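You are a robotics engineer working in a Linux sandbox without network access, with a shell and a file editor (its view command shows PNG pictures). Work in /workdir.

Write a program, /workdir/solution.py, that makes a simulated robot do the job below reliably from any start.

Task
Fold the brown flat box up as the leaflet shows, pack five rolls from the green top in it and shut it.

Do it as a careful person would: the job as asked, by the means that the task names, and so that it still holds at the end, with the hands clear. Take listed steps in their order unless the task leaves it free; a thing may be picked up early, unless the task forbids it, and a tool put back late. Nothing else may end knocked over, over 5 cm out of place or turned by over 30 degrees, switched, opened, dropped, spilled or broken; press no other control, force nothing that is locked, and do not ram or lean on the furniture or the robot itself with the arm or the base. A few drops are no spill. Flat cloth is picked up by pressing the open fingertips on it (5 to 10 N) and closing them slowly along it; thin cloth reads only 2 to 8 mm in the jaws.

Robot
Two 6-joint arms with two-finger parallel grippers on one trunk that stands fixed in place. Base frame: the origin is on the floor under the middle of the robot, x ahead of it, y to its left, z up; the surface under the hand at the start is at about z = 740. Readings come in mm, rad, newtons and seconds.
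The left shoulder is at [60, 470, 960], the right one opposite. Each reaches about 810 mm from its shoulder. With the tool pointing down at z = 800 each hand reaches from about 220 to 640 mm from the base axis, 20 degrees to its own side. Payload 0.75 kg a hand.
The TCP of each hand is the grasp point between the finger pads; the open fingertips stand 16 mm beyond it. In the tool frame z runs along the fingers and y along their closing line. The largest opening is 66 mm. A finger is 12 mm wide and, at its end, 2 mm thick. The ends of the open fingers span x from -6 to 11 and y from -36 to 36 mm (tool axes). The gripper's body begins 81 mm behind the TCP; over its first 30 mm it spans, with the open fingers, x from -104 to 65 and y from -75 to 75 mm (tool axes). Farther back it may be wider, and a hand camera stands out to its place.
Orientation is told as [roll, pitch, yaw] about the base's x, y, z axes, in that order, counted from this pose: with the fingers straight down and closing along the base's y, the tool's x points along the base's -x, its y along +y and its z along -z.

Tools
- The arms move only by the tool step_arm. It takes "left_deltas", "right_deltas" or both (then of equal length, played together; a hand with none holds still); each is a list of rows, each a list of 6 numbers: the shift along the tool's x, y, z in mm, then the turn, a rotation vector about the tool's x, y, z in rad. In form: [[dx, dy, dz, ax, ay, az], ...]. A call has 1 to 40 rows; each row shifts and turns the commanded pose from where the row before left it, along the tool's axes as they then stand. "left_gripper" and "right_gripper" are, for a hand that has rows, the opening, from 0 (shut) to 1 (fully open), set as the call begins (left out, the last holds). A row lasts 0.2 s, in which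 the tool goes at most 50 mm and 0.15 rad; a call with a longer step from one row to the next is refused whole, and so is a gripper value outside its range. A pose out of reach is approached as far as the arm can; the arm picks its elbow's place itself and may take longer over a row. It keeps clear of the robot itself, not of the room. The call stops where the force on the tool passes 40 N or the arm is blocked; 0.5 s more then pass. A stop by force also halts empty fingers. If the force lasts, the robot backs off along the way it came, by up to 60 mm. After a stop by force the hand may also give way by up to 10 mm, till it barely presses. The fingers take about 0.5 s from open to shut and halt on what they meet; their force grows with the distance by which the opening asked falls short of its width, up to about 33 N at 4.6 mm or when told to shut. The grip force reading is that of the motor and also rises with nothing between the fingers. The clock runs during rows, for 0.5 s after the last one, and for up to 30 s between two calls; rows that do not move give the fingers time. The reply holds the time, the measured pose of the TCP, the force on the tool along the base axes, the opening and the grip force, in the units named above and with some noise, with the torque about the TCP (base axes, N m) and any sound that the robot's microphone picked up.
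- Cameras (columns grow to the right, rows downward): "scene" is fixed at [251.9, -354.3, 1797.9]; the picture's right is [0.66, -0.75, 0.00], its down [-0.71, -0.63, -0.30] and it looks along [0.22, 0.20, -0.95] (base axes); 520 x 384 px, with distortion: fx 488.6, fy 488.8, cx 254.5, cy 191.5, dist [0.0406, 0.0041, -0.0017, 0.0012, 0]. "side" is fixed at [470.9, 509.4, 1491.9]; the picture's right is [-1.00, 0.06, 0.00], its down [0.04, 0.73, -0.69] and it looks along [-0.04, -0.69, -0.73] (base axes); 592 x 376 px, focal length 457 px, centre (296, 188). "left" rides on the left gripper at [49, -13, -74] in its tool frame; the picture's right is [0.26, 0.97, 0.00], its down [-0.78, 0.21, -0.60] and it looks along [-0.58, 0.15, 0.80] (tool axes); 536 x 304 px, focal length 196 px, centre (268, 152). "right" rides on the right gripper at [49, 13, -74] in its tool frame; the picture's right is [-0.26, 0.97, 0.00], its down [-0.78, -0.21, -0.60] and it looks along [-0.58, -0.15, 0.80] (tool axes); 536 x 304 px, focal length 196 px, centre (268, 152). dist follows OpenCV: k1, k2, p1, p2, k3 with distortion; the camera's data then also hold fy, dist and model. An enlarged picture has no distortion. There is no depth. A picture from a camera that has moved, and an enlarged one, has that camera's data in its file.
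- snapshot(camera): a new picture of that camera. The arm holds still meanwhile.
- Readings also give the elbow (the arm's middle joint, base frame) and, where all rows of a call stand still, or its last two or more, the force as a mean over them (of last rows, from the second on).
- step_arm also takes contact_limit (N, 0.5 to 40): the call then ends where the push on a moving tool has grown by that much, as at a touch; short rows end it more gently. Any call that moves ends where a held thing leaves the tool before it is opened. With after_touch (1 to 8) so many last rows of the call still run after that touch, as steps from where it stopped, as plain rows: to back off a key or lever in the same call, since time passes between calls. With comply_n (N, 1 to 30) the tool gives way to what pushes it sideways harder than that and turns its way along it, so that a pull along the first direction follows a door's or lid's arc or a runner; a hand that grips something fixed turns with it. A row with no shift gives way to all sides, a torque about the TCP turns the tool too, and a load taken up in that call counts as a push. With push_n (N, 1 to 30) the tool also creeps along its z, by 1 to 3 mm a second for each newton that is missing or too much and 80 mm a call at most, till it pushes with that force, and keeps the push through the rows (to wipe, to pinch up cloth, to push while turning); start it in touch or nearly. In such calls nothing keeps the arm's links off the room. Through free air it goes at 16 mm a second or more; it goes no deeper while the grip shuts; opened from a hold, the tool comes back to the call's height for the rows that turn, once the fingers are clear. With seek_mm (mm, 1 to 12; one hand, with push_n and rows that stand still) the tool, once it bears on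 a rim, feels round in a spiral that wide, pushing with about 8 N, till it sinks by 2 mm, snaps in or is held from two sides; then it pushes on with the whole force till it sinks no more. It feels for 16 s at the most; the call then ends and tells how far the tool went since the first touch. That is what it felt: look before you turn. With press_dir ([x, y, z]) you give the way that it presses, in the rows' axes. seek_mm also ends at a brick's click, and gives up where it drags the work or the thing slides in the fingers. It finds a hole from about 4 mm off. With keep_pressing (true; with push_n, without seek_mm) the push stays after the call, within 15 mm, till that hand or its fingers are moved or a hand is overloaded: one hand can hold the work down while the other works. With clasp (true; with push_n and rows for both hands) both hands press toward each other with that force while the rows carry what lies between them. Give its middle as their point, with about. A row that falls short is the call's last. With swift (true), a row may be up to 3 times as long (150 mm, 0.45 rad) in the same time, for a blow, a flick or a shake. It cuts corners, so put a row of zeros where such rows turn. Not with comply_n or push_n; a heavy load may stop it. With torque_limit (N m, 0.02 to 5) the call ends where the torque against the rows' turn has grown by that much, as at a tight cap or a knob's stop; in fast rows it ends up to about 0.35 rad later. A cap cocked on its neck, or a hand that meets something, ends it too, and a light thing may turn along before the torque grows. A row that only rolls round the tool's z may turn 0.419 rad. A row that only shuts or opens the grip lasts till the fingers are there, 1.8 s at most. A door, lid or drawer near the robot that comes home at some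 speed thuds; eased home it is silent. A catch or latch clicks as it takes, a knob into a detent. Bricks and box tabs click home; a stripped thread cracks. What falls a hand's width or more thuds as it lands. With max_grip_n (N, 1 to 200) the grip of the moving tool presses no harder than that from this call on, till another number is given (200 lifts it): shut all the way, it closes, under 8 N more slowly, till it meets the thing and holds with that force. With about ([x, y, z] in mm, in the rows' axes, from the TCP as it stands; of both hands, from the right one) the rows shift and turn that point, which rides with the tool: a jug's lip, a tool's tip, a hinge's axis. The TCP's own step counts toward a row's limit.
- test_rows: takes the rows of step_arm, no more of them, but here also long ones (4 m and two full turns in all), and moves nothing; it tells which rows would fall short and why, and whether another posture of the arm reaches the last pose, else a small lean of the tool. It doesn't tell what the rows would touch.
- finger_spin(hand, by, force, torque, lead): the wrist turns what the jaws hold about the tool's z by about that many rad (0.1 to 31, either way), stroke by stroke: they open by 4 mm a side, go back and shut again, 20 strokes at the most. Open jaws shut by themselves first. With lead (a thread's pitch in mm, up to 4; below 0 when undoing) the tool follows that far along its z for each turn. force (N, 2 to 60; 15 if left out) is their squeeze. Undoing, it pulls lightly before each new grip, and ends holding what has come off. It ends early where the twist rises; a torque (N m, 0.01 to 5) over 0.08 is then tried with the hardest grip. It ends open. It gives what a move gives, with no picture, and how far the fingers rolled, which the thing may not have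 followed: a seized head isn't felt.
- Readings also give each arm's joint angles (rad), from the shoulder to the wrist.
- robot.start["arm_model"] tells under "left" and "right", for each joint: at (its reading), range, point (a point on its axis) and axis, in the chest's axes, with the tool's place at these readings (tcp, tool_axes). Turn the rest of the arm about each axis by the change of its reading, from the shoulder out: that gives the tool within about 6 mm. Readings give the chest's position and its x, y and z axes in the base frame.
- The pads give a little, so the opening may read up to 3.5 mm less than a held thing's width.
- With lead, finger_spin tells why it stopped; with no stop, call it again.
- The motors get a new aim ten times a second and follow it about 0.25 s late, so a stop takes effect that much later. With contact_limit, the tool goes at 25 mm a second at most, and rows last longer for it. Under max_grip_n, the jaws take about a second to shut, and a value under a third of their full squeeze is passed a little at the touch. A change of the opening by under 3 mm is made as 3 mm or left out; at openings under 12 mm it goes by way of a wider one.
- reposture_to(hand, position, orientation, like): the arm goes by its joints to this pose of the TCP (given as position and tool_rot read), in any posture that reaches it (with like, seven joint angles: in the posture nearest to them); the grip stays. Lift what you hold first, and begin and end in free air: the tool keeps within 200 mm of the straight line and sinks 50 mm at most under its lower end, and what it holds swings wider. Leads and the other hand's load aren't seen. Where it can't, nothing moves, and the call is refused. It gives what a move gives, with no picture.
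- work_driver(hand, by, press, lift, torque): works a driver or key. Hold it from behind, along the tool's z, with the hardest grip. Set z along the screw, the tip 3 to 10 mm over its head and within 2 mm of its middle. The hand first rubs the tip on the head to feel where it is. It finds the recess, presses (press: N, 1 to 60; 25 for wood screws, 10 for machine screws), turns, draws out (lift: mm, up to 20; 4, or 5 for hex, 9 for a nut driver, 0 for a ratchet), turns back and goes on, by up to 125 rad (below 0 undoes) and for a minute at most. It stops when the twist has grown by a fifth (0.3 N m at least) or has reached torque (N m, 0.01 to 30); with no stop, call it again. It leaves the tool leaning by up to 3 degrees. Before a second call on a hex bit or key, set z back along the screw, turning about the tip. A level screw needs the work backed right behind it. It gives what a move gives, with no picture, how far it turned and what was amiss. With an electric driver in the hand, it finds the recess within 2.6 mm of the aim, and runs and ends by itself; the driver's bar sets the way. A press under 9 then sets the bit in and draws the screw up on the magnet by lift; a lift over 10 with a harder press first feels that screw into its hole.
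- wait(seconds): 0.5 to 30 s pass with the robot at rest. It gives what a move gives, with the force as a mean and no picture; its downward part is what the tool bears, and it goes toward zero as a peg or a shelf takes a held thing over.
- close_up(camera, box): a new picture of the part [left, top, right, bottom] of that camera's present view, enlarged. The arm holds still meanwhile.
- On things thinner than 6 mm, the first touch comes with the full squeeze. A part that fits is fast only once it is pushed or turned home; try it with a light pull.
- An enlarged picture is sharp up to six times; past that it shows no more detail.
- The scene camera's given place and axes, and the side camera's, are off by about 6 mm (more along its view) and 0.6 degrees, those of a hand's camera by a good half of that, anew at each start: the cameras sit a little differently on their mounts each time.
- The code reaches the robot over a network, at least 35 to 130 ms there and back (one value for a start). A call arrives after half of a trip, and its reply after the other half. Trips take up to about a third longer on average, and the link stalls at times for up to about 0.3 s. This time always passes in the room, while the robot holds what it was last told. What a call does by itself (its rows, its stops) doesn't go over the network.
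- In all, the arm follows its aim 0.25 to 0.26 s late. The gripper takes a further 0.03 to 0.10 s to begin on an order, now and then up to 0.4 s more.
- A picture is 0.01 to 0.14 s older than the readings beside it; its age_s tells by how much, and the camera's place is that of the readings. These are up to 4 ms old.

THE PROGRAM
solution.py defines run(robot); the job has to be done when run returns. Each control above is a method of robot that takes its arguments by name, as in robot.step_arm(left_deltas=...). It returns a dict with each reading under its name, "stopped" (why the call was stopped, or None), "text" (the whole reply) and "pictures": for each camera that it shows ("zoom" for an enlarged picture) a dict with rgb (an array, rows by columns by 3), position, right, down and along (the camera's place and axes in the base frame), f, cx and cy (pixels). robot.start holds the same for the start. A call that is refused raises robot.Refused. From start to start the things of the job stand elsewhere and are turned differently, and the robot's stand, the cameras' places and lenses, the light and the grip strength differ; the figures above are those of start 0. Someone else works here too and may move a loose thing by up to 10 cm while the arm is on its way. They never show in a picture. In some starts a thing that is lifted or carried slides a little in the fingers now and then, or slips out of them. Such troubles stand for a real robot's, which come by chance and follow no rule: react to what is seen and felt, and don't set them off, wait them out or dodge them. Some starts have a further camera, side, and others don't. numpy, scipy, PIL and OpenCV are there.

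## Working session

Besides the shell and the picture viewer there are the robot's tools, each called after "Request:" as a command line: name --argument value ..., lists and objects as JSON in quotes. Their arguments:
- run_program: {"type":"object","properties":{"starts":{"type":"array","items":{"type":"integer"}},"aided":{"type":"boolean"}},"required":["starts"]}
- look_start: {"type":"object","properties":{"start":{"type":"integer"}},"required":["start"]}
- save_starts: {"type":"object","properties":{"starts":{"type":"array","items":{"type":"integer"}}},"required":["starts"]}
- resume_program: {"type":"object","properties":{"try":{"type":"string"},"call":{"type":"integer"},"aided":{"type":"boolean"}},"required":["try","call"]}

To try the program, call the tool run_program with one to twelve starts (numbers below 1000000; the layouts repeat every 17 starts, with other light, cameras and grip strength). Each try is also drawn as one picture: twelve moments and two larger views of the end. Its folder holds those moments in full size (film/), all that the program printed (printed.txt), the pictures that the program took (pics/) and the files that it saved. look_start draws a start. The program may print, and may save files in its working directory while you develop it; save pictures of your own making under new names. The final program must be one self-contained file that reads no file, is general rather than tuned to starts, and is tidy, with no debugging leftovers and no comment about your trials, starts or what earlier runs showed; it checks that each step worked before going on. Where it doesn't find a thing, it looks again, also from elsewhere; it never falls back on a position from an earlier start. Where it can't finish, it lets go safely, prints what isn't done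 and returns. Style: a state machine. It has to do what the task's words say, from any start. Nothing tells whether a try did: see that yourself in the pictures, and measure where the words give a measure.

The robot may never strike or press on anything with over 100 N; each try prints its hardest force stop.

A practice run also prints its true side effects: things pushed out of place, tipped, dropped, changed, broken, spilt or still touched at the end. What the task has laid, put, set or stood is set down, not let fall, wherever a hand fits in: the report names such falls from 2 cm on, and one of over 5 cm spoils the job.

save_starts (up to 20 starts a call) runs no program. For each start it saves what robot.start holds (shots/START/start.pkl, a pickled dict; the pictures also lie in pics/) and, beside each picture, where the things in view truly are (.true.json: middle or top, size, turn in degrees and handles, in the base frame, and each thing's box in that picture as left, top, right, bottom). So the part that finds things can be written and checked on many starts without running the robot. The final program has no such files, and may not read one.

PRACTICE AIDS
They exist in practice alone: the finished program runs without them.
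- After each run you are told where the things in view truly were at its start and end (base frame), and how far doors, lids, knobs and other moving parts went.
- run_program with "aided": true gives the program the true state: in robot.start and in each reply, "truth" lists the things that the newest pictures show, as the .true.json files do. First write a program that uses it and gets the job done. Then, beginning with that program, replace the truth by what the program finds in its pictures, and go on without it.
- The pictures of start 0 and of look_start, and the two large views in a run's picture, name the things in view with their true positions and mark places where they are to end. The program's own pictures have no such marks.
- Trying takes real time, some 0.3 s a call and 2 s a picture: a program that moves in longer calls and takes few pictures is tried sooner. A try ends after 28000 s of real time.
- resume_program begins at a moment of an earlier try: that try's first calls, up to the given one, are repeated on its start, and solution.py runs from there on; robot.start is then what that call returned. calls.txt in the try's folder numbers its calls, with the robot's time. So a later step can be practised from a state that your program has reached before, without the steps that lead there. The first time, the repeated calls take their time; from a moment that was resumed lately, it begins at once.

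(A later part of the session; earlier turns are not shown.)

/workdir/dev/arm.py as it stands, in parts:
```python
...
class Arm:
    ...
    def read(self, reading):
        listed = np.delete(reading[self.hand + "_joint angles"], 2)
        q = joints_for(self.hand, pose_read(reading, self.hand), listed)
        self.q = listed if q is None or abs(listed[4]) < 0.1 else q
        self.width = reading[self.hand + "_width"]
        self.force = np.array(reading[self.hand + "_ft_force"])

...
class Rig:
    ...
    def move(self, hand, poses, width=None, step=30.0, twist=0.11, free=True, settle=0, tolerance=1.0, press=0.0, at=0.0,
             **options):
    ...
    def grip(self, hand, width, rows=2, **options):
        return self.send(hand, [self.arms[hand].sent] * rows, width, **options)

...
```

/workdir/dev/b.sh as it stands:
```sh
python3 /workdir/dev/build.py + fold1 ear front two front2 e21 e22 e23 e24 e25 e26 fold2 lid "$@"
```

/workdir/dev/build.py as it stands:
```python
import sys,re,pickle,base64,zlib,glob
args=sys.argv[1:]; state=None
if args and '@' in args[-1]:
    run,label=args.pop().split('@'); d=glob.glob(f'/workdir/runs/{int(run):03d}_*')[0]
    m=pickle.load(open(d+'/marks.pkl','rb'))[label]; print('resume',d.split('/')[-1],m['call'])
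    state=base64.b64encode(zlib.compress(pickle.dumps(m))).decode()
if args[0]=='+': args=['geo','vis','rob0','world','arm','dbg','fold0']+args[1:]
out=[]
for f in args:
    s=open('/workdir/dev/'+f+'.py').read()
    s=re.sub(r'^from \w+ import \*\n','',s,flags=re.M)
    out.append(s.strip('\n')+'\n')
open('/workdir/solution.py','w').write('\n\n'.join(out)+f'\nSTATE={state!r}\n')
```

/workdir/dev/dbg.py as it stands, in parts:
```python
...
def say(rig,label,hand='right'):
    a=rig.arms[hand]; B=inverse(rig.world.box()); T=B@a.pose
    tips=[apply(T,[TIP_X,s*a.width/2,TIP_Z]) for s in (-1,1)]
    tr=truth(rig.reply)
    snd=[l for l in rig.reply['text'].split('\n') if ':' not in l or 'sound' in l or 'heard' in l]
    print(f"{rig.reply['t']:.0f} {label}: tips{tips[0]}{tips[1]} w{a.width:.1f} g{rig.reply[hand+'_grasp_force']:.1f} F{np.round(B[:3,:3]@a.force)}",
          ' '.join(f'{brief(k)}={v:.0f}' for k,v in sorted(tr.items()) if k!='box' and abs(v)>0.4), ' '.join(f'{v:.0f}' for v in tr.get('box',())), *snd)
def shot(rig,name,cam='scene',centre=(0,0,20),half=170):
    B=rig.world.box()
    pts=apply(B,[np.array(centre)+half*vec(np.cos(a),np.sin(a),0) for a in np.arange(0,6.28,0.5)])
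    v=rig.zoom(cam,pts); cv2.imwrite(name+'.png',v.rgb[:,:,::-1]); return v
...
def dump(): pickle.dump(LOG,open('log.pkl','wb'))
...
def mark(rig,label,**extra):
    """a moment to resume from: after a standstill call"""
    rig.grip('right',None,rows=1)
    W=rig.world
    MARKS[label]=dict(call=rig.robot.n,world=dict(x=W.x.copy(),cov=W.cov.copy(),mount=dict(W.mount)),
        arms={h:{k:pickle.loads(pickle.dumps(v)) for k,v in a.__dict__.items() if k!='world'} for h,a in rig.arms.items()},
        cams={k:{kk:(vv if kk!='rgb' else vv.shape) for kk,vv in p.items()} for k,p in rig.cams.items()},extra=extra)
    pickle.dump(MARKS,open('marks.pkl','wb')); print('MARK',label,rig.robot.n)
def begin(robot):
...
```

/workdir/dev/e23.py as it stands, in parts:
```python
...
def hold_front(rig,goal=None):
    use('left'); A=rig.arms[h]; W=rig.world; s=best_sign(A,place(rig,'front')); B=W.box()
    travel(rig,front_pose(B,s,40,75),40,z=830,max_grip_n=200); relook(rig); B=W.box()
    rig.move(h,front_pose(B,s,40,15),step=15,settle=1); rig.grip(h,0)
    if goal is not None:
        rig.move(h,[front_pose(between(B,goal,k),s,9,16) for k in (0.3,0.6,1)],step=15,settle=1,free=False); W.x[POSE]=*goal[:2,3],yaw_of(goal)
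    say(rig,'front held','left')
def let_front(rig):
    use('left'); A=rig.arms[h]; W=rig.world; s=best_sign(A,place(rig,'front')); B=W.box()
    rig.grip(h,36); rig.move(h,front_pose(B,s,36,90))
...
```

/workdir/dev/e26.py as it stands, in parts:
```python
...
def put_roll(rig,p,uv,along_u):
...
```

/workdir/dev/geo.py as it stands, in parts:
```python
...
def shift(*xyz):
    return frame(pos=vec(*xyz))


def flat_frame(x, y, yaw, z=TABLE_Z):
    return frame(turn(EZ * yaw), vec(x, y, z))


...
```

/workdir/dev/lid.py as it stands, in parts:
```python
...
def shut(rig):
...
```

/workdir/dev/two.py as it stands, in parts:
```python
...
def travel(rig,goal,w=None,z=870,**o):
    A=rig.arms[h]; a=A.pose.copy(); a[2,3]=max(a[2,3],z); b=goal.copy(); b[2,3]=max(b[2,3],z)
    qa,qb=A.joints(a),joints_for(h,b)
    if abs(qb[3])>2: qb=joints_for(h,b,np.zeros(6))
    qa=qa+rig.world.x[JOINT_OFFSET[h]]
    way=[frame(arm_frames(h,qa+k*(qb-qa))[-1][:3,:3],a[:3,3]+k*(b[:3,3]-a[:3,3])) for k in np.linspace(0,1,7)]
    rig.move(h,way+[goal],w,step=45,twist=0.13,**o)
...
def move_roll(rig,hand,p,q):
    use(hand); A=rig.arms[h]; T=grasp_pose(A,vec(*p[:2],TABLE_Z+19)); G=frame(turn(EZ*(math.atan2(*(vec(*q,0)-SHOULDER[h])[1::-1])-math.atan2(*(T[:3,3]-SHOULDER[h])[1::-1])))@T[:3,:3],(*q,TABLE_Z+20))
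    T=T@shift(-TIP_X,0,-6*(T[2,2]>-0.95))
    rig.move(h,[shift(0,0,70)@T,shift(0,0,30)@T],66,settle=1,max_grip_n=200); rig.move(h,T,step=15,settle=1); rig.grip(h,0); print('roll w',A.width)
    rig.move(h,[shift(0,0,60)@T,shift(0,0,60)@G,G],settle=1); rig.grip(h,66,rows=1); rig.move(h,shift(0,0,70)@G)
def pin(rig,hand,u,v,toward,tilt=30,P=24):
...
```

```bash
cd /workdir/dev; for f in e21 e22 e23 e24 e25 e26 e27 lid; do echo "#### $f"; cat $f.py; done
```

```text
#### e21
from front2 import *
def tuck_in(rig,u=-35):
    use('left'); A=rig.arms[h]
    H=place(rig,'front'); s=best_sign(A,H); H=H@shift(0,u*np.sign(H[0,1]),0)
    lean=max((-10,10),key=lambda l:jaws(H,(0,0,0),0,0,s,l)[0,2])
    T=lambda l:tell(rig,l+' '+angles3(rig),H,s,'front','left')
    for l,a,r,P in ((92,-25,38,4),(112,-20,40,6),(130,-12,43,7),(145,-5,47,7),(156,0,51,7),(168,2,52,5),(180,2,52,4)):
        p=lip_point(90,l,r); p=p+3*xz(a)*np.clip((150-l)/40,0,1); w=(1.35-p[0])/cos(a)
        rig.move(h,jaws(H,p,a,w,s,lean),w if l<180 else 0,step=4,twist=0.06,free=False,press=P,at=-s*w/2*(l<150),max_grip_n=200); T(f'l{l:.0f} w{w:.0f} p{p[0]:.0f},{p[2]:.0f}')
    print(rig.reply['text'][-300:])
    rig.grip(h,14,rows=2); T('open'); rig.grip(h,30,rows=1); T('open'); rig.move(h,shift(0,0,70)@A.pose); T('up'); sync(rig)
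#### e22
from e21 import *
def click(rig,u,z=8):
    use('left'); A=rig.arms[h]
    H=place(rig,'front'); s=best_sign(A,H); H=H@shift(0,u*np.sign(H[0,1]),0)
    lean=max((-10,10),key=lambda l:jaws(H,(0,0,0),0,0,s,l)[0,2])
    T=lambda l:tell(rig,l+' '+angles3(rig),H,s,'front','left')
    def pose(w,z,a=1,mid=-5): return jaws(H,vec(mid-w/2,0,z),a,w,s,lean)
    rig.move(h,pose(36,70),36,max_grip_n=200); rig.move(h,pose(36,z),step=15,settle=1); T('down')
    for k in range(1):
        rig.grip(h,0,rows=3); T('shut')
    rig.grip(h,30,rows=2); T('open'); rig.move(h,pose(30,70)); T('up')
def press_rim(rig,u):
    use('left'); A=rig.arms[h]
    H=place(rig,'front'); s=best_sign(A,H); H=H@shift(0,u*np.sign(H[0,1]),0)
    lean=max((-15,15),key=lambda l:jaws(H,(0,0,0),0,0,s,l)[0,2])
    T=lambda l:tell(rig,l+' '+angles3(rig),H,s,'front','left')
    def pose(z): return jaws(H,vec(-5,0,z),0,0,s,lean)
    rig.move(h,pose(70),0,max_grip_n=200); relook(rig); rig.move(h,pose(62),step=15,settle=2); T('over')
    rig.move(h,pose(57),step=3,free=False); T('touch')
    for P in (4,8,12,18,24):
        rig.move(h,pose(55-P/10),press=P,step=0.5); T(f'press{P}')
    print(rig.reply.keys())
    rig.move(h,pose(55),step=0.5); T('release')
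    rig.move(h,pose(70)); T('up')
def click2(rig,u,z=8):
    use('left'); A=rig.arms[h]
    H=place(rig,'front'); s=best_sign(A,H); H=H@shift(0,u*np.sign(H[0,1]),0)
    lean=max((-10,10),key=lambda l:jaws(H,(0,0,0),0,0,s,l)[0,2])
    def T(l):
        tell(rig,l+' '+angles3(rig),H,s,'front','left'); print('   ',{k:v for k,v in rig.reply.items() if k not in KEYS})
    KEYS=set(rig.reply)
    def pose(w,z,a=1,mid=-5): return jaws(H,vec(mid-w/2,0,z),a,w,s,lean)
    rig.move(h,pose(36,70),36,max_grip_n=200); rig.move(h,pose(36,z),step=15,settle=1); T('down')
    rig.grip(h,0,rows=3); T('shut')
    for n in (12,7,4,2,1):
        rig.grip(h,0,rows=5,max_grip_n=n); T(f'n{n}')
    rig.grip(h,30,rows=2); T('open')
    for n in (2,4,7):
        rig.grip(h,0,rows=5,max_grip_n=n); T(f'n{n}')
        rig.move(h,pose(10,z-4),step=1,free=False); T('down')
        rig.grip(h,20,rows=2); rig.move(h,pose(10,z),free=False); T('open')
    rig.move(h,pose(30,70)); T('up')
def click3(rig,hand,u,z=30,rolls=(-6,0,6,12,18,24),ln=10):
    use(hand); A=rig.arms[h]
    H=place(rig,'front'); s=best_sign(A,H); H=H@shift(0,u*np.sign(H[0,1]),0)
    lean=max((-ln,ln),key=lambda l:jaws(H,(0,0,0),0,0,s,l)[0,2])
    def T(l):
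        tell(rig,l+' '+angles3(rig),H,s,'front',hand); print('   ',{k:v for k,v in rig.reply.items() if k not in KEYS and 'joints allow' not in k})
    KEYS=set(rig.reply)
    def pose(w,z,a=0,mid=-3.5): return jaws(H,vec(mid,0,z)-w/2*xz(a),a,w,s,lean)
    a=rolls[0]
    rig.move(h,pose(36,70,a),36,max_grip_n=200); rig.move(h,pose(36,z,a),step=15,settle=1); T('down')
    rig.grip(h,0,rows=3); T('shut')
    for a in rolls[1:]:
        rig.move(h,pose(10,z,a),twist=0.03,press=6); T(f'a{a}')
    rig.grip(h,40,rows=2); T('open')
    rig.move(h,pose(30,70,a)); T('up')
#### e23
from e22 import *
def front_pose(B,s,w,z,a=0,u=-40,ln=22):
    H=B@hinge_frame('front',{}); H=H@shift(0,u*np.sign(hinge_frame('front',{})[0,1]),0)
    lean=max((-ln,ln),key=lambda l:jaws(H,(0,0,0),0,0,s,l)[0,2])
    return jaws(H,vec(-3.5,0,z)-w/2*xz(a),a,w,s,lean)
def hold_front(rig,goal=None):
    use('left'); A=rig.arms[h]; W=rig.world; s=best_sign(A,place(rig,'front')); B=W.box()
    travel(rig,front_pose(B,s,40,75),40,z=830,max_grip_n=200); relook(rig); B=W.box()
    rig.move(h,front_pose(B,s,40,15),step=15,settle=1); rig.grip(h,0)
    if goal is not None:
        rig.move(h,[front_pose(between(B,goal,k),s,9,16) for k in (0.3,0.6,1)],step=15,settle=1,free=False); W.x[POSE]=*goal[:2,3],yaw_of(goal)
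    say(rig,'front held','left')
def let_front(rig):
    use('left'); A=rig.arms[h]; W=rig.world; s=best_sign(A,place(rig,'front')); B=W.box()
    rig.grip(h,36); rig.move(h,front_pose(B,s,36,90))
def wing(rig,name,end):
    W=rig.world; use('right')
    for k in range(6):
        if W.angle(name)>=16: break
        lever(rig,name)
    scoop(rig,name)
    mark(rig,name+' scooped')
    if end: crease(rig,name,end=end,force=18)
#### e24
from e23 import *
def trial(rig,name,pre,dur,N,amax=9):
    W=rig.world; A=rig.arms[h]; L=FLAP[name][0]
    d=min(61-span(L,0,0,0)[0],12); w=min(span(L,d,0,0)[0]+5,66)
    H,s=land(rig,name,d,w,14,-2.4,30,0.25)
    rig.grip(h,w-12,rows=1,max_grip_n=N)
    w0=A.width; d=-inner_tip(rig,H,s)[0]; P=pin_force(H)+2; g0=rig.reply[h+'_grasp_force']; b0=np.array(truth(rig.reply).get('box',(0,0)))[:2]
    cmds=A.commands([jaws(H,(-d-pre,0,ZP),-2.4,w0,s)],2,0.025,P,-s*w0/4) if pre else []
    rig.send(h,cmds+A.commands([jaws(H,(-d-pre-dur,0,ZP),amax,w0,s)],5,0.025,P,-s*w0/2))
    t=truth(rig.reply); F=H[:3,:3].T@A.force; T=inverse(H)@A.pose; e=T[:3,1]*s
    print(f'RES {name:10s} pre{pre} dur{dur} N{N}: th={t.get(name)} a{np.degrees(np.arctan2(e[2],e[0])):.0f} w{w0:.1f}>{A.width:.1f} g{g0:.0f}>{rig.reply[h+"_grasp_force"]:.0f} F{F[0]:.0f},{F[2]:.0f} in{inner_tip(rig,H,s)[::2]} moved',H[:2,0]@(np.array(t.get('box',(0,0)))[:2]-b0))
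    d=-inner_tip(rig,H,s)[0]
    rig.send(h,A.commands([jaws(H,(-d,0,ZP),3,66,s)],25,0.14,2,-s*33)+A.commands([jaws(H,(-d,0,5),3,66,s)],5,0.1)+A.commands([jaws(H,(-d,0,40),3,66,s)],25,0.1),66,max_grip_n=200)
#### e25
from e24 import *
def lever(rig,name,top=34,pre=3,dur=4):
    W=rig.world; A=rig.arms[h]; L=FLAP[name][0]; th=max(W.angle(name),0)
    d=min(61-span(L,0,th,0)[0],18 if th>8 else 12); w=min(span(L,d,th,0)[0]+5,66)
    print('LEVER',name,round(th),round(d))
    H,s=land(rig,name,d,w,14,-2.4 if th<6 else -1.5,max(L*sin(th)+14,30),0.25 if th<6 else 0.45)
    rig.grip(h,w-14,rows=1,max_grip_n=8); tell(rig,'grip',H,s,name)
    w0=A.width; d=-inner_tip(rig,H,s)[0]; P=pin_force(H)+2
    rig.send(h,A.commands([jaws(H,(-d-pre,0,ZP),-2.4,w0,s)],2,0.025,P,-s*w0/4)+A.commands([jaws(H,(-d-pre-dur/2,0,ZP),16,w0-1-th/8,s)],5,0.03,P,-s*w0/2)); tell(rig,'half',H,s,name)
    rig.move(h,jaws(H,(-d-pre-dur,0,ZP),top,w0-3-th/4,s),w0-20,step=5,twist=0.035,press=P,at=-s*w0/2); tell(rig,'rolled',H,s,name)
    d=-inner_tip(rig,H,s)[0]; w=A.width
    rig.move(h,jaws(H,(-d,0,ZP),20,w,s),twist=0.09,step=9,press=6,at=-s*w/2)
    rig.send(h,A.commands([jaws(H,(-d,0,ZP),5,66,s)],25,0.14,2,-s*33)+A.commands([jaws(H,(-d,0,5),4,66,s)],5,0.1)
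             +A.commands([jaws(H,(-d,0,L+12),4,66,s)],25,0.1),66,max_grip_n=200)
    tell(rig,'up',H,s,name); sync(rig)
#### e26
from e25 import *
def pre_raise(rig,top=78):
    use('right'); W=rig.world; A=rig.arms[h]; th=W.angle('tuck')
    H=lambda g:W.box()@hinge_frame('tuck',{'back':g})
    s=best_sign(A,H(0))
    travel(rig,shift(0,0,45)@astride(H(0),30,th,-12,36,s),36,z=850,max_grip_n=200); relook(rig)
    rig.move(h,astride(H(0),28,th,-12,36,s),step=15,settle=1)
    rig.move(h,[astride(H(0),28,t,-12,2,s) for t in (th,70,78)],0,free=False); tell(rig,'grip',H(0),s,'tuck')
    def T(g,t,w=2): return astride(H(g)@shift(0,0,1.3),28,t,t-90,w,s)
    for gs in ((8,16,24,32),(40,48,56,64,71,top),(65,50,40)):
        rig.move(h,[T(g,np.interp(g,(0,top),(78,50))) for g in gs],step=20,free=False); say(rig,f'g{gs[-1]}')
    rig.grip(h,40,rows=1); rig.move(h,A.pose@shift(0,0,-60)); say(rig,'off'); sync(rig)
def put_roll(rig,p,uv,along_u):
    use('left'); A=rig.arms[h]; B=rig.world.box()
    G=min((B@hand_at((*uv,20+2.7),k,0) for k in ((90,-90) if along_u else (0,180))),key=lambda T:abs(joints_for(h,T)[5]))
    T=grasp_pose(A,vec(*p[:2],TABLE_Z+19)); tilt=math.degrees(math.acos(-T[2,2])); print('tilt',tilt)
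    if tilt>1:
        move_roll(rig,'left',p,(400,230)); return put_roll(rig,(400,230),uv,along_u)
    T=T@shift(-TIP_X,0,0); G=G@shift(-TIP_X,0,0)
    travel(rig,shift(0,0,30)@T,66,z=840,settle=1,max_grip_n=200); rig.move(h,T,step=15,settle=1); rig.grip(h,0); print('roll w',A.width)
    travel(rig,shift(0,0,55)@G,z=840,settle=1); rig.move(h,G,step=15,settle=1); rig.grip(h,59,rows=1); rig.move(h,shift(0,0,70)@G); say(rig,'put','left')
#### e27
from lid import *
def run(robot):
  try:
    rig=begin(robot); W=rig.world
    hold_front(rig,flat_frame(405,-80,0)); let_front(rig)
    fold_flap(rig,'far wing',84,162)
    mark(rig,'wings')
    hold_front(rig,flat_frame(385,40,0)); let_front(rig)
    for p,uv,k in (((310,202),(52,-34),1),((442,201),(-52,-34),1),((395,292),(52,34),1),((301,292),(-52,34),1),((556,22),(0,0),0)):
        put_roll(rig,p,uv,k)
    mark(rig,'packed')
    shut(rig)
  finally:
    dump(); print(' '*2600)
#### lid
from fold2 import *
def shut(rig):
    W=rig.world; R=rig.arms['right']; Lf=rig.arms['left']
    use('left'); sl=best_sign(Lf,place(rig,'front')); B=W.box()
    fp=lambda B,w,z:front_pose(B,sl,w,z,0,0,0)
    travel(rig,fp(B,30,75),30,z=830,max_grip_n=200); relook(rig); B=W.box()
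    rig.move(h,fp(B,30,12),step=15,settle=1); rig.grip(h,0)
    def tilted(k): return B@about(vec(0,83,0),turn_deg(-EX,k))
    rig.move(h,[fp(tilted(k),9,12) for k in (5,10,15,21)],free=False,twist=0.06); say(rig,'tilted','left')
    use('right'); H=B@hinge_frame('back',{}); s=best_sign(R,H)
    T=lambda l:print(l,' '.join(f'{brief(k)}={v:.0f}' for k,v in sorted(truth(rig.reply).items()) if k in ('back','lid','tuck','near wing','far wing')),np.round(truth(rig.reply).get('box',(0,))),'R',inner_tip(rig,H,s)[::2],H[:3,:3].T[::2]@R.force,rig.reply.get('heard',''))
    def paddle(g,l,at=134,w=66,a=-45):
        tip=52.8*xz(g)+153.8*xz(g+l)+1.35*xz(g+l-90)-(153.8-at)*xz(max(g+l,114.7+a))
        return jaws(H,tip+3.1*xz(a)*np.clip((160-g-l)/50,0,1),a,w,s)
    travel(rig,paddle(20,0,w=20)@shift(0,0,-50),20,z=880,max_grip_n=200); rig.move(h,paddle(20,0,w=20),step=20); T('under')
    rig.move(h,[paddle(g,l,w=20) for g,l in ((26,3),(32,6))],step=12,free=False); T('lifted')
    use('left'); rig.move(h,[fp(tilted(k),9,12) for k in (15,10,5,0)],free=False,twist=0.06,press=3); T('level'); use('right')
    for path,w in ((((42,9),(52,11)),40),(((62,12),(72,13)),66),(((82,14),(90,16)),66),(((90,26),(90,36)),66)):
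        rig.move(h,[paddle(g,l,w=w) for g,l in path],w,step=14,free=False); T(f'{path[-1]}')
    shot(rig,'raised')
    use('left'); rig.grip(h,30,rows=1); Hf=place(rig,'front')
    def guide(v,z,a=-25): return jaws(Hf,vec(v-81.6,0,z-1.35)+3.1*xz(a),a,0,sl)
    rig.move(h,[fp(B,30,66),guide(125,85)]); rig.grip(h,0,rows=1); T('left off')
    use('right')
    for path in (((43,120),(50,100)),((56,80),(61,62)),((64,52),(66,48))):
        rig.move(h,[paddle(90,l,at) for l,at in path],step=8,free=False,settle=1); T(f'{path[-1]}')
    shot(rig,'low'); rig.look('left')
    mark(rig,'low')
    th=W.angle('tuck'); hinge=vec(-81.6+153.8*cos(24),54.2+153.8*sin(24))
    def edge(t): return hinge+45.1*vec(cos(24-t),sin(24-t))+vec(1.35,0)
    use('left'); e=edge(th); rig.move(h,guide(e[0]+8,e[1]-12),step=10,settle=1); T('guide')
    for t in np.linspace(th,104,4)[1:]:
        e=edge(t); rig.move(h,guide(e[0],max(e[1]-12,62)),step=5,free=False,settle=1); T(f't{t:.0f} {e} L{(apply(inverse(B)@Lf.pose,[TIP_X,0,TIP_Z]))[1:]}')
    use('right')
    for l in (71,76,80):
        rig.move(h,paddle(90,l,48),step=2,free=False,settle=1,press=3,at=-s*33); T(f'l{l}')
    use('left'); rig.move(h,[guide(100,66),guide(130,100)],step=15); T('left off')
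    use('right')
    for l,P in ((85,5),(90,8),(91,12)):
        rig.move(h,paddle(90,l,48),step=2,free=False,press=P,at=-s*33); T(f'l{l}')
    rig.send(h,R.commands([paddle(90,86,48)],1,0.1)+R.commands([paddle(90,86,48)@shift(0,0,-70)],20,0.1)); T('off')
    rig.robot.wait(seconds=10); shot(rig,'shut'); rig.grip(h,None); T('end')
```

View /workdir/start0/pics/000_scene.png

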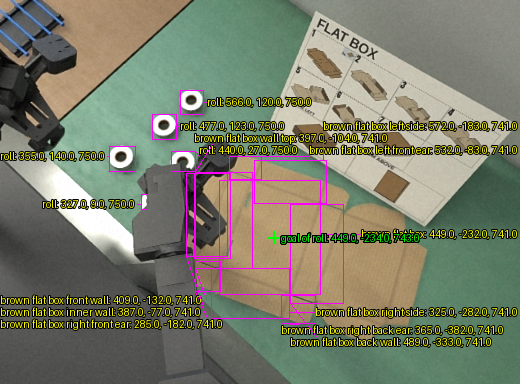

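```bash
cd /workdir; cat p.sh last.sh; ls runs/051_start2 runs/051_start2/film; ls shots/2 shots/2/pics; cat dev/mont.py dev/util.py dev/top.py
```

```text
#!/bin/bash
d=$(/workdir/last.sh); echo $d; grep -v '^ *$' $d/printed.txt | cut -c1-${2:-170} | tail -n +${1:-1}
#!/bin/bash
ls -d /workdir/runs/* | sort | tail -${1:-1}
runs/051_start2:
calls.txt
film
film.png
log.pkl
marks.pkl
pics
printed.txt
solution.py

runs/051_start2/film:
00_857s.png
01_857s.png
02_902s.png
03_902s.png
04_950s.png
05_950s.png
06_1001s.png
07_1001s.png
08_1053s.png
09_1053s.png
10_1062s.png
11_1062s.png
shots/2:
pics
start.pkl

shots/2/pics:
000_left.json
000_left.png
000_left.true.json
000_right.json
000_right.png
000_right.true.json
000_scene.json
000_scene.png
000_scene.true.json
000_side.json
000_side.png
000_side.true.json
import sys,cv2,numpy as np
def mont(files,out,cols=2,w=780,gain=1.0):
    ims=[]
    for f in files:
        im=cv2.imread(f) if isinstance(f,str) else f
        h=int(round(im.shape[0]*w/im.shape[1]))
        im=cv2.resize(im,(w,h),interpolation=cv2.INTER_CUBIC if w>im.shape[1] else cv2.INTER_AREA)
        if gain!=1: im=(255*(im/255.)**(1/gain)).astype(np.uint8)
        if isinstance(f,str): cv2.putText(im,f.split('/')[-1][:-4],(4,16),0,0.55,(0,255,255),1,cv2.LINE_AA)
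        ims.append(im)
    rows=[]
    for i in range(0,len(ims),cols):
        r=ims[i:i+cols]; H=max(x.shape[0] for x in r)
        r=[np.pad(x,((0,H-x.shape[0]),(0,0),(0,0))) for x in r]
        while len(r)<cols: r.append(r[0]*0)
        rows.append(np.hstack(r))
    cv2.imwrite(out,np.vstack(rows))
if __name__=='__main__':
    mont(sys.argv[4:],'/workdir/tmp/m.png',int(sys.argv[1]),int(sys.argv[2]),float(sys.argv[3]))
import json,glob,pickle
from geo import *
def truth_box(things):
    th={t['name']:t for t in things if t['name'].startswith('brown')}
    b=th.get('brown flat box')
    if b is None: return None
    yaw=np.radians(b['yaw']+180)
    return flat_frame(b['centre'][0],b['centre'][1],yaw)
def start_truth(s):
    th=[]
    for f in sorted(glob.glob(f'/workdir/shots/{s}/pics/*.true.json')): th+=json.load(open(f))['things']
    rolls=sorted({tuple(t['centre']) for t in th if t['name']=='roll'})
    return truth_box(th),np.array(rolls)
def start(s): return pickle.load(open(f'/workdir/shots/{s}/start.pkl','rb'))
def load(p):
    c=json.load(open(p+'.json')); c={k:(np.array(v) if isinstance(v,list) else v) for k,v in c.items()}
    c['rgb']=np.ascontiguousarray(cv2.imread(p+'.png')[:,:,::-1]); return c
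from util import *; from rob0 import *; from mont import mont
ims=[]
for s in range(17):
    d=start(s);B,rolls=start_truth(s)
    acc=None
    for cam in ('side','scene'):
        v=View(d['pictures'][cam]); f=fit_camera(v,B,{},reaches=(20,12,8,4,2,2),sig=(6,0.012))
        if f: v.pose=f[0]
        k=3.6
        y,x=np.meshgrid(np.arange(450,-950,-k),np.arange(950,50,-k))
        uv=v.project(np.stack([x,y,x*0+740],-1)).astype(np.float32)
        im=cv2.remap(v.rgb[:,:,::-1].copy(),uv[...,0],uv[...,1],cv2.INTER_LINEAR); m=v.inside(uv)
        if acc is None: acc=im
        acc[m]=im[m]
    P=lambda X,Y:(int((450-Y)/k),int((950-X)/k))
    for h in SHOULDER: cv2.circle(acc,P(*SHOULDER[h][:2]),int(560/k),(0,255,255),1)
    for X in (200,400,600,800): cv2.line(acc,P(X,450),P(X,-950),(255,0,0),1) if X in(200,600) else None
    for Y in (0,-400,-800): cv2.line(acc,P(950,Y),P(0,Y),(255,0,0),1)
    cv2.putText(acc,str(s),(5,20),0,0.7,(0,0,255),2)
    ims.append(acc)
mont(ims,'../tmp/m.png',4,389)
```

```bash
cd /workdir/dev; python3 - <<'E'
import re
s=open('two.py').read()
s=s.replace("""    rig.move(h,[shift(0,0,70)@T,shift(0,0,30)@T],66,settle=1,max_grip_n=200); rig.move(h,T,step=15,settle=1); rig.grip(h,0); print('roll w',A.width)
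    rig.move(h,[shift(0,0,60)@T,shift(0,0,60)@G,G],settle=1)""","""    travel(rig,shift(0,0,30)@T,66,z=840,settle=1,max_grip_n=200); rig.move(h,T,step=15,settle=1); rig.grip(h,0); print('roll w',A.width)
    rig.move(h,[shift(0,0,80)@T,shift(0,0,80)@G,G],settle=1)""")
open('two.py','w').write(s)
E
cat > e27.py <<'E'
from lid import *
def run(robot):
  try:
    rig=begin(robot); W=rig.world
    shot(rig,'before')
    move_roll(rig,'left',(556,22),(470,290)); say(rig,'moved','left')
    hold_front(rig,flat_frame(385,40,0)); let_front(rig)
    for p,uv,k in (((310,202),(52,-34),1),((442,201),(-52,-34),1),((395,292),(52,34),1),((301,292),(-52,34),1),((470,290),(0,0),0)):
        put_roll(rig,p,uv,k)
    shot(rig,'packed')
    mark(rig,'packed')
    shut(rig)
  finally:
    dump(); print(' '*2600)
E
./b.sh e27 "51@wings"
```

```text
resume 051_start2 657
```

Request:
resume_program --try "051_start2" --call 657 --aided true

```text
start 2: the program ran to its end; ended at 1123 s after 123 calls; force stops 2, the hardest at 40 N; side effects: none; picture: runs/052_start2/film.png
truly, at the start (base frame, mm): brown flat box middle [435.0, -249.0, 741.0], turned 179.0 degrees; roll middle [347.0, 76.0, 750.0], turned -33.0 degrees; brown flat box inside top [435.0, -250.0, 743.0], turned 179.0 degrees; roll middle [310.0, -24.0, 750.0], turned -65.0 degrees; roll middle [440.0, -20.0, 750.0], turned 10.0 degrees; roll middle [447.0, 82.0, 750.0], turned 29.0 degrees; roll middle [556.0, 22.0, 750.0], turned 82.0 degrees; brown flat box right side middle [302.0, -246.0, 741.0], turned to 0.0 degrees (shut 90.0, open 0.0); brown flat box front wall middle [437.0, -140.0, 741.0], turned to -0.0 degrees (shut 90.0, open 0.0); brown flat box back wall middle [433.0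, -357.0, 741.0], turned to -0.0 degrees (shut 90.0, open 0.0); brown flat box right front ear middle [304.0, -139.0, 741.0], turned to -0.0 degrees (shut 90.0, open 0.0); brown flat box wall top middle [438.0, -111.0, 741.0], turned to -0.0 degrees (shut 90.0, open 0.0); brown flat box right back ear middle [300.0, -354.0, 741.0], turned to 0.0 degrees (shut 90.0, open 0.0); brown flat box inner wall middle [438.0, -81.0, 741.0], turned to -0.0 degrees (shut 90.0, open 0.0); brown flat box left side middle [568.0, -251.0, 741.0], turned to 0.0 degrees (shut 90.0, open 0.0); brown flat box left front ear middle [570.0, -144.0, 741.0], turned to -0.0 degrees (shut 90.0, open 0.0)
truly, at the end (base frame, mm): brown flat box middle [390.0, 178.0, 741.0], turned 177.0 degrees; roll middle [341.0, 212.0, 753.0], turned -73.0 degrees; brown flat box inside top [390.0, 176.0, 743.0], turned 177.0 degrees; roll middle [443.0, 208.0, 753.0], turned -18.0 degrees; roll middle [438.0, 140.0, 753.0], turned -93.0 degrees; roll middle [335.0, 143.0, 753.0], turned -34.0 degrees; roll middle [468.0, 284.0, 750.0], turned 100.0 degrees; brown flat box lid flap middle [379.0, -66.0, 851.0], turned to 89.8 degrees (shut 90.0, open 0.0); brown flat box lid middle [381.0, -18.0, 787.0], turned to 36.9 degrees (shut 90.0, open 0.0); brown flat box wall top middle [394.0, 256.0, 795.0], turned to 81.9 degrees (shut 90.0, open 0.0); brown flat box inner wall middle [394.0, 253.0, 769.0], turned to 97.3 degrees (shut 90.0, open 0.0); brown flat box front wall middle [394.0, 260.0, 768.0], turned to 89.5 degrees (shut 90.0, open 0.0); brown flat box left lid wing middle [486.0, -13.0, 806.0], turned to 84.4 degrees (shut 90.0, open 0.0); brown flat box right lid wing middle [280.0, -3.0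, 806.0], turned to 91.3 degrees (shut 90.0, open 0.0); brown flat box right front ear middle [317.0, 260.0, 769.0], turned to 89.6 degrees (shut 90.0, open 0.0); brown flat box left front ear middle [472.0, 253.0, 769.0], turned to 89.6 degrees (shut 90.0, open 0.0)
truly, parts that move: brown flat box right side turns from 90 (shut) to 0 (open) degrees: 0 at the start, 0 to 88.8 on the way, 88.8 at the end; brown flat box front wall turns from 90 (shut) to 0 (open) degrees: -0 at the start, -0 to 90.4 on the way, 89.5 at the end; brown flat box back wall turns from 90 (shut) to 0 (open) degrees: -0 at the start, -0.2 to -0 on the way, -0.1 at the end; brown flat box right front ear turns from 90 (shut) to 0 (open) degrees: -0 at the start, -0 to 90 on the way, 89.6 at the end; brown flat box wall top turns from 90 (shut) to 0 (open) degrees: -0 at the start, -0 to 83 on the way, 81.9 at the end; brown flat box right back ear turns from 90 (shut) to 0 (open) degrees: 0 at the start, 0 to 66.5 on the way, 66.5 at the end; brown flat box inner wall turns from 90 (shut) to 0 (open) degrees: -0 at the start, -0 to 98.5 on the way, 97.3 at the end; brown flat box left side turns from 90 (shut) to 0 (open) degrees: 0 at the start, 0 to 88.9 on the way, 88.8 at the end
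```

```bash
cd /workdir; ./p.sh 1 220
```

```text
/workdir/runs/052_start2
roll w 15.2
960 moved: tips[ 56.7 337.3  70.6][ 82.9 397.6  69.8] w65.7 g0.1 F[-2.  1. -8.] FBE=68 FW=87 NBE=66 NW=94 tuck=63 403 -83 742 0 0
970 front held: tips[-39.5  75.9  15.4][-39.5  84.3  15.4] w8.4 g32.7 F[ 5. -8. -2.] FFE=90 FS=89 FW=87 front=90 inner=98 NFE=90 NS=89 rim=82 tuck=63 387 43 742 0 0
tilt 0.0
roll w 51.7
987 put: tips[ 22.9 -34.5  83.3][ 82.6 -34.4  83.6] w59.7 g0.0 F[-8.  8. -3.] FBE=68 FFE=90 FS=89 front=90 inner=98 NBE=66 rim=82 tuck=63 387 43 741 0 0
tilt 0.0
roll w 52.4
1003 put: tips[-81.4 -35.6  77.8][-22.1 -35.8  77.9] w59.3 g0.0 F[ 5. -7. -6.] FBE=67 front=90 inner=98 NBE=66 NFE=90 NS=89 rim=82 tuck=63 383 43 741 0 0
tilt 0.0
roll w 52.1
1019 put: tips[20.3 33.7 76.5][79.2 33.2 76.4] w58.9 g0.1 F[-3.  2. -7.] FBE=67 FFE=90 FS=89 FW=87 front=90 inner=98 NFE=90 rim=82 tuck=63 383 43 741 0 0
tilt 0.0
roll w 52.4
1035 put: tips[-82.1  34.9  75.7][-22.8  34.6  75.9] w59.3 g0.2 F[-2.  1. -7.] FFE=90 FW=87 front=90 inner=98 NBE=66 NFE=90 NS=89 rim=82 tuck=63 383 43 741 0 0
tilt 0.0
STOPPED stopped in row 1 (left hand): the force on the tool passed its limit at 40 N (the readings are from after the stop); the commanded pose is now the measured one
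roll w 0.0
1051 put: tips[  0.6 -31.6  80.5][ 0.2 27.3 80.5] w58.9 g0.0 F[ 2. -2. -6.] FBE=67 FFE=90 FS=89 front=90 inner=98 NBE=66 NFE=90 NS=89 rim=82 383 43 741 0 0
MARK packed 731
1060 tilted: tips[ 0.3 80.7 13.2][ 0.4 88.6 10.2] w8.4 g33.1 F[ 10. -10.  -8.] FFE=90 FS=89 FW=87 front=90 inner=98 NFE=90 NS=89 rim=82 tuck=63 381 51 769 -1 20
under lid=-0 tuck=63 [382.  51. 769.   0.  19.] R [190.1  48.9] [2.5 5.9] 
lifted FW=87 lid=2 tuck=63 [383.  52. 769.   0.  19.] R [163.8  99.5] [ 3.1 -7.5] 
level FW=87 lid=32 tuck=62 [383.  45. 744.   1.   1.] R [-166.4   10.5] [ 1.6 -6.6] 
(52, 11) FW=87 lid=62 tuck=62 [383.  45. 743.   1.   1.] R [100.3 153.4] [ 2.7 -7.6] 
(72, 13) FW=87 lid=78 tuck=66 [383.  45. 741.   1.   0.] R [ 32.5 177.7] [8.1 1.5] 
(90, 16) FW=86 lid=93 tuck=64 [385.  47. 743.   1.   1.] R [-25.7 173.6] [17.3  3.1] 
STOPPED stopped in row 4 (right hand): the force on the tool passed its limit at 40 N (the readings are from after the stop); the commanded pose is now the measured one
(90, 36) FW=84 lid=93 NW=93 tuck=68 [402.  65. 741.   5.   0.] R [-40.4 167. ] [-6.8 -2.2] 
left off FW=84 lid=93 NW=93 tuck=69 [402.  66. 741.   5.   0.] R [-224.2   89. ] [-5.4 -0.7] 
(50, 100) back=-0 FW=84 lid=97 NW=91 tuck=129 [380. 115. 741.   1.   0.] R [-74.7 117.6] [8.4 7.3] 
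(61, 62) back=-0 FW=84 lid=74 NW=91 tuck=129 [381. 118. 741.   1.   0.] R [-55.1  94.5] [10.8 15.5] 
(66, 48) back=-0 FW=84 lid=53 NW=91 tuck=151 [387. 154. 741.   0.   0.] R [-40.   68.1] [6.5 7.2] 
MARK low 758
guide back=-0 FW=84 lid=51 NW=91 tuck=151 [387. 157. 741.   0.   0.] R [-196.3   73.4] [7.5 6.6] 
t76 [87.7 81. ] L[98.5 65.4] back=-0 FW=84 lid=51 NW=91 tuck=151 [387. 157. 741.   0.   0.] R [-180.1   64. ] [6.2 5.6] 
t90 [78.4 75.5] L[89.5 61.1] back=-0 FW=84 lid=51 NW=91 tuck=151 [387. 157. 741.   0.   0.] R [-171.1   59.7] [5.7 6.2] 
t104 [68.1 72.3] L[78.1 58.9] back=-0 FW=84 lid=51 NW=91 tuck=151 [387. 157. 741.   0.   0.] R [-159.7   57.5] [5.2 5.9] 
l71 back=-0 FW=84 lid=44 NW=91 tuck=106 [388. 164. 741.  -2.   0.] R [-46.6  69.6] [ 5.  -0.3] 
l76 back=-0 FW=84 lid=43 NW=91 tuck=97 [389. 165. 741.  -1.   0.] R [-48.   69.6] [7.1 4.7] 
l80 back=-0 FW=84 lid=42 NW=91 tuck=97 [389. 168. 741.  -2.   0.] R [-47.8  66.2] [8.7 6.3] 
left off back=-0 FW=84 lid=42 NW=91 tuck=97 [389. 169. 741.  -2.   0.] R [-227.3   99.3] [7.4 6.2] 
l85 back=-0 FW=84 lid=37 NW=91 tuck=100 [391. 173. 741.  -2.   0.] R [-45.6  56.1] [2.7 5. ] 
l90 back=-0 FW=84 lid=33 NW=91 tuck=104 [391. 178. 742.  -3.   0.] R [-43.2  46. ] [-1.6  3.9] 
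l91 back=-0 FW=84 lid=33 NW=91 tuck=106 [390. 178. 742.  -3.   0.] R [-41.5  43. ] [-1.8 10.4] 
off FW=84 lid=37 NW=91 tuck=90 [390. 178. 741.  -3.   0.] R [ -0.8 115.3] [-8.  -6.9] 
end FW=84 lid=37 NW=91 tuck=90 [390. 178. 741.  -3.   0.] R [  0.6 116.2] [-4.2 -4.9] 
```

```bash
cd /workdir/runs; grep -l EARSQ */printed.txt; grep -h -A10 EARSQ */printed.txt | cut -c1-190 | head -60; echo; grep -l "^[0-9]* g32" */printed.txt; grep -h -B1 -A4 "^[0-9]* g32" */printed.txt | cut -c1-190; echo; grep -h -A8 "^under g" 03*/printed.txt | cut -c1-190 | tail -20
```

```text
025_start2/printed.txt
EARSQ near back ear 67
419 down: tips[ -85.3 -100.1   24.4][-120.2  -44.9   14. ] w66.1 g0.2 F[-2. -1. -8.] FBE=68 FS=74 NBE=67 NFE=70 NS=82 419 -337 741 7 0
420 t67 w51: tips[-88.4 -93.6  24.4][-115.5  -50.9   16.2] w51.3 g0.2 F[-3. -2. -9.] FBE=68 FS=74 NBE=73 NFE=70 NS=83 423 -338 742 7 0
422 t89 w43: tips[-87.8 -83.4  24.6][-116.6  -53.7   16.1] w42.2 g0.3 F[-2. -2. -7.] FBE=68 FS=74 NBE=80 NFE=70 NS=82 427 -331 741 6 0
422 t112 w34: tips[-88.4 -73.2  24.5][-115.3  -54.3   16.6] w33.8 g0.3 F[ 8. -1. -7.] FBE=68 FS=74 NBE=83 NFE=70 NS=81 428 -322 742 5 0
424 t135 w23: tips[-93.5 -64.8  23.1][-114.6  -55.6   16.8] w23.9 g0.0 F[ 9. -0. -6.] FBE=68 FS=74 NBE=79 NFE=70 NS=80 428 -314 741 3 0
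424 t157 w12: tips[-101.2  -58.2   21.5][-112.3  -55.9   18.1] w11.8 g0.0 F[10. -1. -6.] FBE=68 NBE=76 NFE=70 NS=80 428 -308 741 2 0
425 t180 w0: tips[-109.8  -56.1   19.1][-109.8  -56.1   19.1] w0.0 g4.9 F[ 9. -0. -5.] FBE=68 NBE=68 NFE=70 NS=80 428 -307 741 1 0
427 open: tips[-77.8 -86.   28.1][-125.7  -43.8   14. ] w65.4 g0.0 F[-7. -1.  0.] FBE=68 NBE=67 NFE=70 NS=80 435 -301 741 0 0
428 up: tips[-94.5 -88.5  84.8][-142.3  -46.2   70.3] w65.4 g0.0 F[ 8.  1. -5.] FBE=68 NBE=67 NFE=70 NS=80 435 -301 741 0 0
EARSQ far back ear 68
436 down: tips[ 82.3 -98.4  20.5][117.7 -44.3  10.2] w65.4 g0.1 F[12.  2. -7.] FBE=71 FFE=66 FS=74 NBE=67 NS=80 435 -301 742 1 0
438 t68 w51: tips[ 86.9 -91.5  21.8][114.1 -49.2  14.1] w50.9 g0.4 F[20.  3. -5.] FBE=78 FFE=66 FS=76 NBE=67 NS=80 431 -301 742 1 0
439 t90 w43: tips[ 86.6 -81.1  24.5][115.3 -51.8  16.4] w41.8 g0.0 F[15.  2. -6.] FBE=82 FFE=66 FS=76 NBE=66 NS=80 427 -294 742 2 0
440 t113 w34: tips[ 91.7 -72.3  31.2][118.9 -53.7  23.5] w33.8 g0.0 F[-19.  -4.   2.] FBE=79 FFE=66 FS=76 NBE=66 NS=80 427 -287 742 4 0
441 t135 w23: tips[ 93.4 -64.9  21.1][113.6 -56.3  15. ] w22.8 g0.0 F[-13.  -3.   2.] FBE=82 FFE=66 FS=76 NBE=66 NS=80 426 -281 741 5 0
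442 t158 w12: tips[100.7 -59.3  18.1][112.2 -57.   14.6] w12.2 g0.0 F[-20.  -4.   2.] FBE=78 FFE=66 FS=76 NBE=66 425 -276 742 7 0
443 t180 w0: tips[109.7 -57.4  14.8][109.7 -57.4  14.8] w0.0 g3.6 F[-13.  -3.   2.] FBE=72 FFE=66 FS=76 NBE=66 425 -274 741 7 0
445 open: tips[ 78.2 -87.   27.4][126.4 -45.   13.6] w65.4 g0.0 F[20.  4. -5.] FBE=69 FFE=66 FS=78 NBE=66 418 -270 742 7 0
446 up: tips[ 94.2 -86.7  84.5][142.4 -44.7  70.5] w65.4 g0.0 F[-4. -1. -7.] FBE=69 FFE=66 FS=78 NBE=66 418 -270 742 7 0
                                                                                                                                                                                              

050_start2/printed.txt
grip: in 5,28.8 out 7,28 a-12 w1.9 g33 F3,-4 th=77.3 box 387 43 0 UP 743 0
935 g32: tips[   0.8 -256.5  135.9][   0.8 -254.7  135.6] w1.9 g33.1 F[-10. -11.  -3.] FS=89 FW=71 front=90 inner=98 lid=23 NS=89 NW=94 rim=83 tuck=65 388 43 747 0 3
                                                                                                                                                                                              
Traceback (most recent call last):

under g1 front=-0 rim=4 inner=0 NS=80 FS=74 FFE=66: in 58,42.4 out 112,5 a-35 w65.7 g0 F-6,-8 th=-0.0 box 388 -107 -1
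(20, 45) front=-0 rim=4 inner=0 NS=80 FS=74 FFE=66: in 22,110.4 out 76,72 a-35 w65.7 g0 F2,-8 th=-0.0 box 388 -108 -1
(92, 45) front=-0 rim=4 NS=80 FS=74 NFE=70 FFE=66: in -94,128.2 out -40,91 a-34 w65.7 g0 F18,-0 th=-0.0 box 388 -108 -1
off front=-0 rim=4 inner=0 NS=80 FS=74 FFE=66: in 32,129.2 out 86,92 a-35 w65.7 g0 F-11,-4 th=-0.0 box 388 -108 -1
MARK raised 384
STOPPED stopped in row 12 (left hand): the force on the tool passed its limit at 42 N (the readings are from after the stop); the commanded pose is now the measured one
at front=-0 rim=0 inner=-0 NS=80 NFE=70 FFE=66: in 54,31.4 out 80,2 a-48 w39.1 g0 F2,3 th=-0.0 box 388 -108 -1
(75, 33, 17, -35) [10.7  0.  67.9] front=-0 rim=3 inner=-1 NS=80 NFE=70 FFE=66: in 12,67.2 out 45,44 a-35 w39.9 g0 F1,-6 th=-0.0 box 385 -104 1
(94, 40, 17, -25) [-13.6   0.   66.7] front=-0 rim=3 inner=-1 NS=80 NFE=70 FFE=66: in -11,67.1 out 35,46 a-24 w49.8 g0 F-1,-5 th=-0.0 box 385 -104 1
--
under g21 front=-0 rim=19 inner=2 NS=80 NFE=70 FFE=66: in 43,40.1 out 97,2 a-35 w65.7 g0 F9,4 th=-0.0 box 388 -108 -1
on front=11 rim=31 inner=6 NS=80 NFE=70 FFE=66: in 24,71.9 out 78,34 a-35 w66.1 g0 F4,-8 th=10.8 box 388 -108 -1
(20, 42, 14) front=13 rim=34 inner=7 NS=80 NFE=70 FFE=66: in 10,62.8 out 64,25 a-34 w66.1 g1 F16,3 th=13.1 box 388 -108 -1
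(94, 36, 14) front=91 rim=26 inner=4 NS=73 NFE=97 FFE=98: in -63,103.3 out -8,66 a-35 w66.1 g0 F17,4 th=90.9 box 388 -108 -1
off front=43 rim=20 inner=3 NS=73 NFE=72 FFE=67: in 12,82.8 out 65,45 a-35 w65.7 g0 F-11,-5 th=43.1 box 388 -109 -1
MARK raised 385
at front=32 rim=15 inner=1 NS=73 FS=70 NFE=72: in 58,46.7 out 86,18 a-45 w39.9 g0 F8,5 th=31.9 box 388 -109 -1
(75, 33, 17, -35) [10.7  0.  67.9] front=43 rim=15 inner=1 NS=73 NFE=72 FFE=67: in 13,67.2 out 45,44 a-35 w39.9 g1 F10,4 th=42.8 box 388 -109 -1
(94, 40, 17, -25) [-13.6   0.   66.7] front=51 rim=15 inner=1 NS=72 NFE=74 FFE=72: in -10,65.7 out 35,45 a-25 w50.2 g1 F14,2 th=50.9 box 388 -109 -1
```

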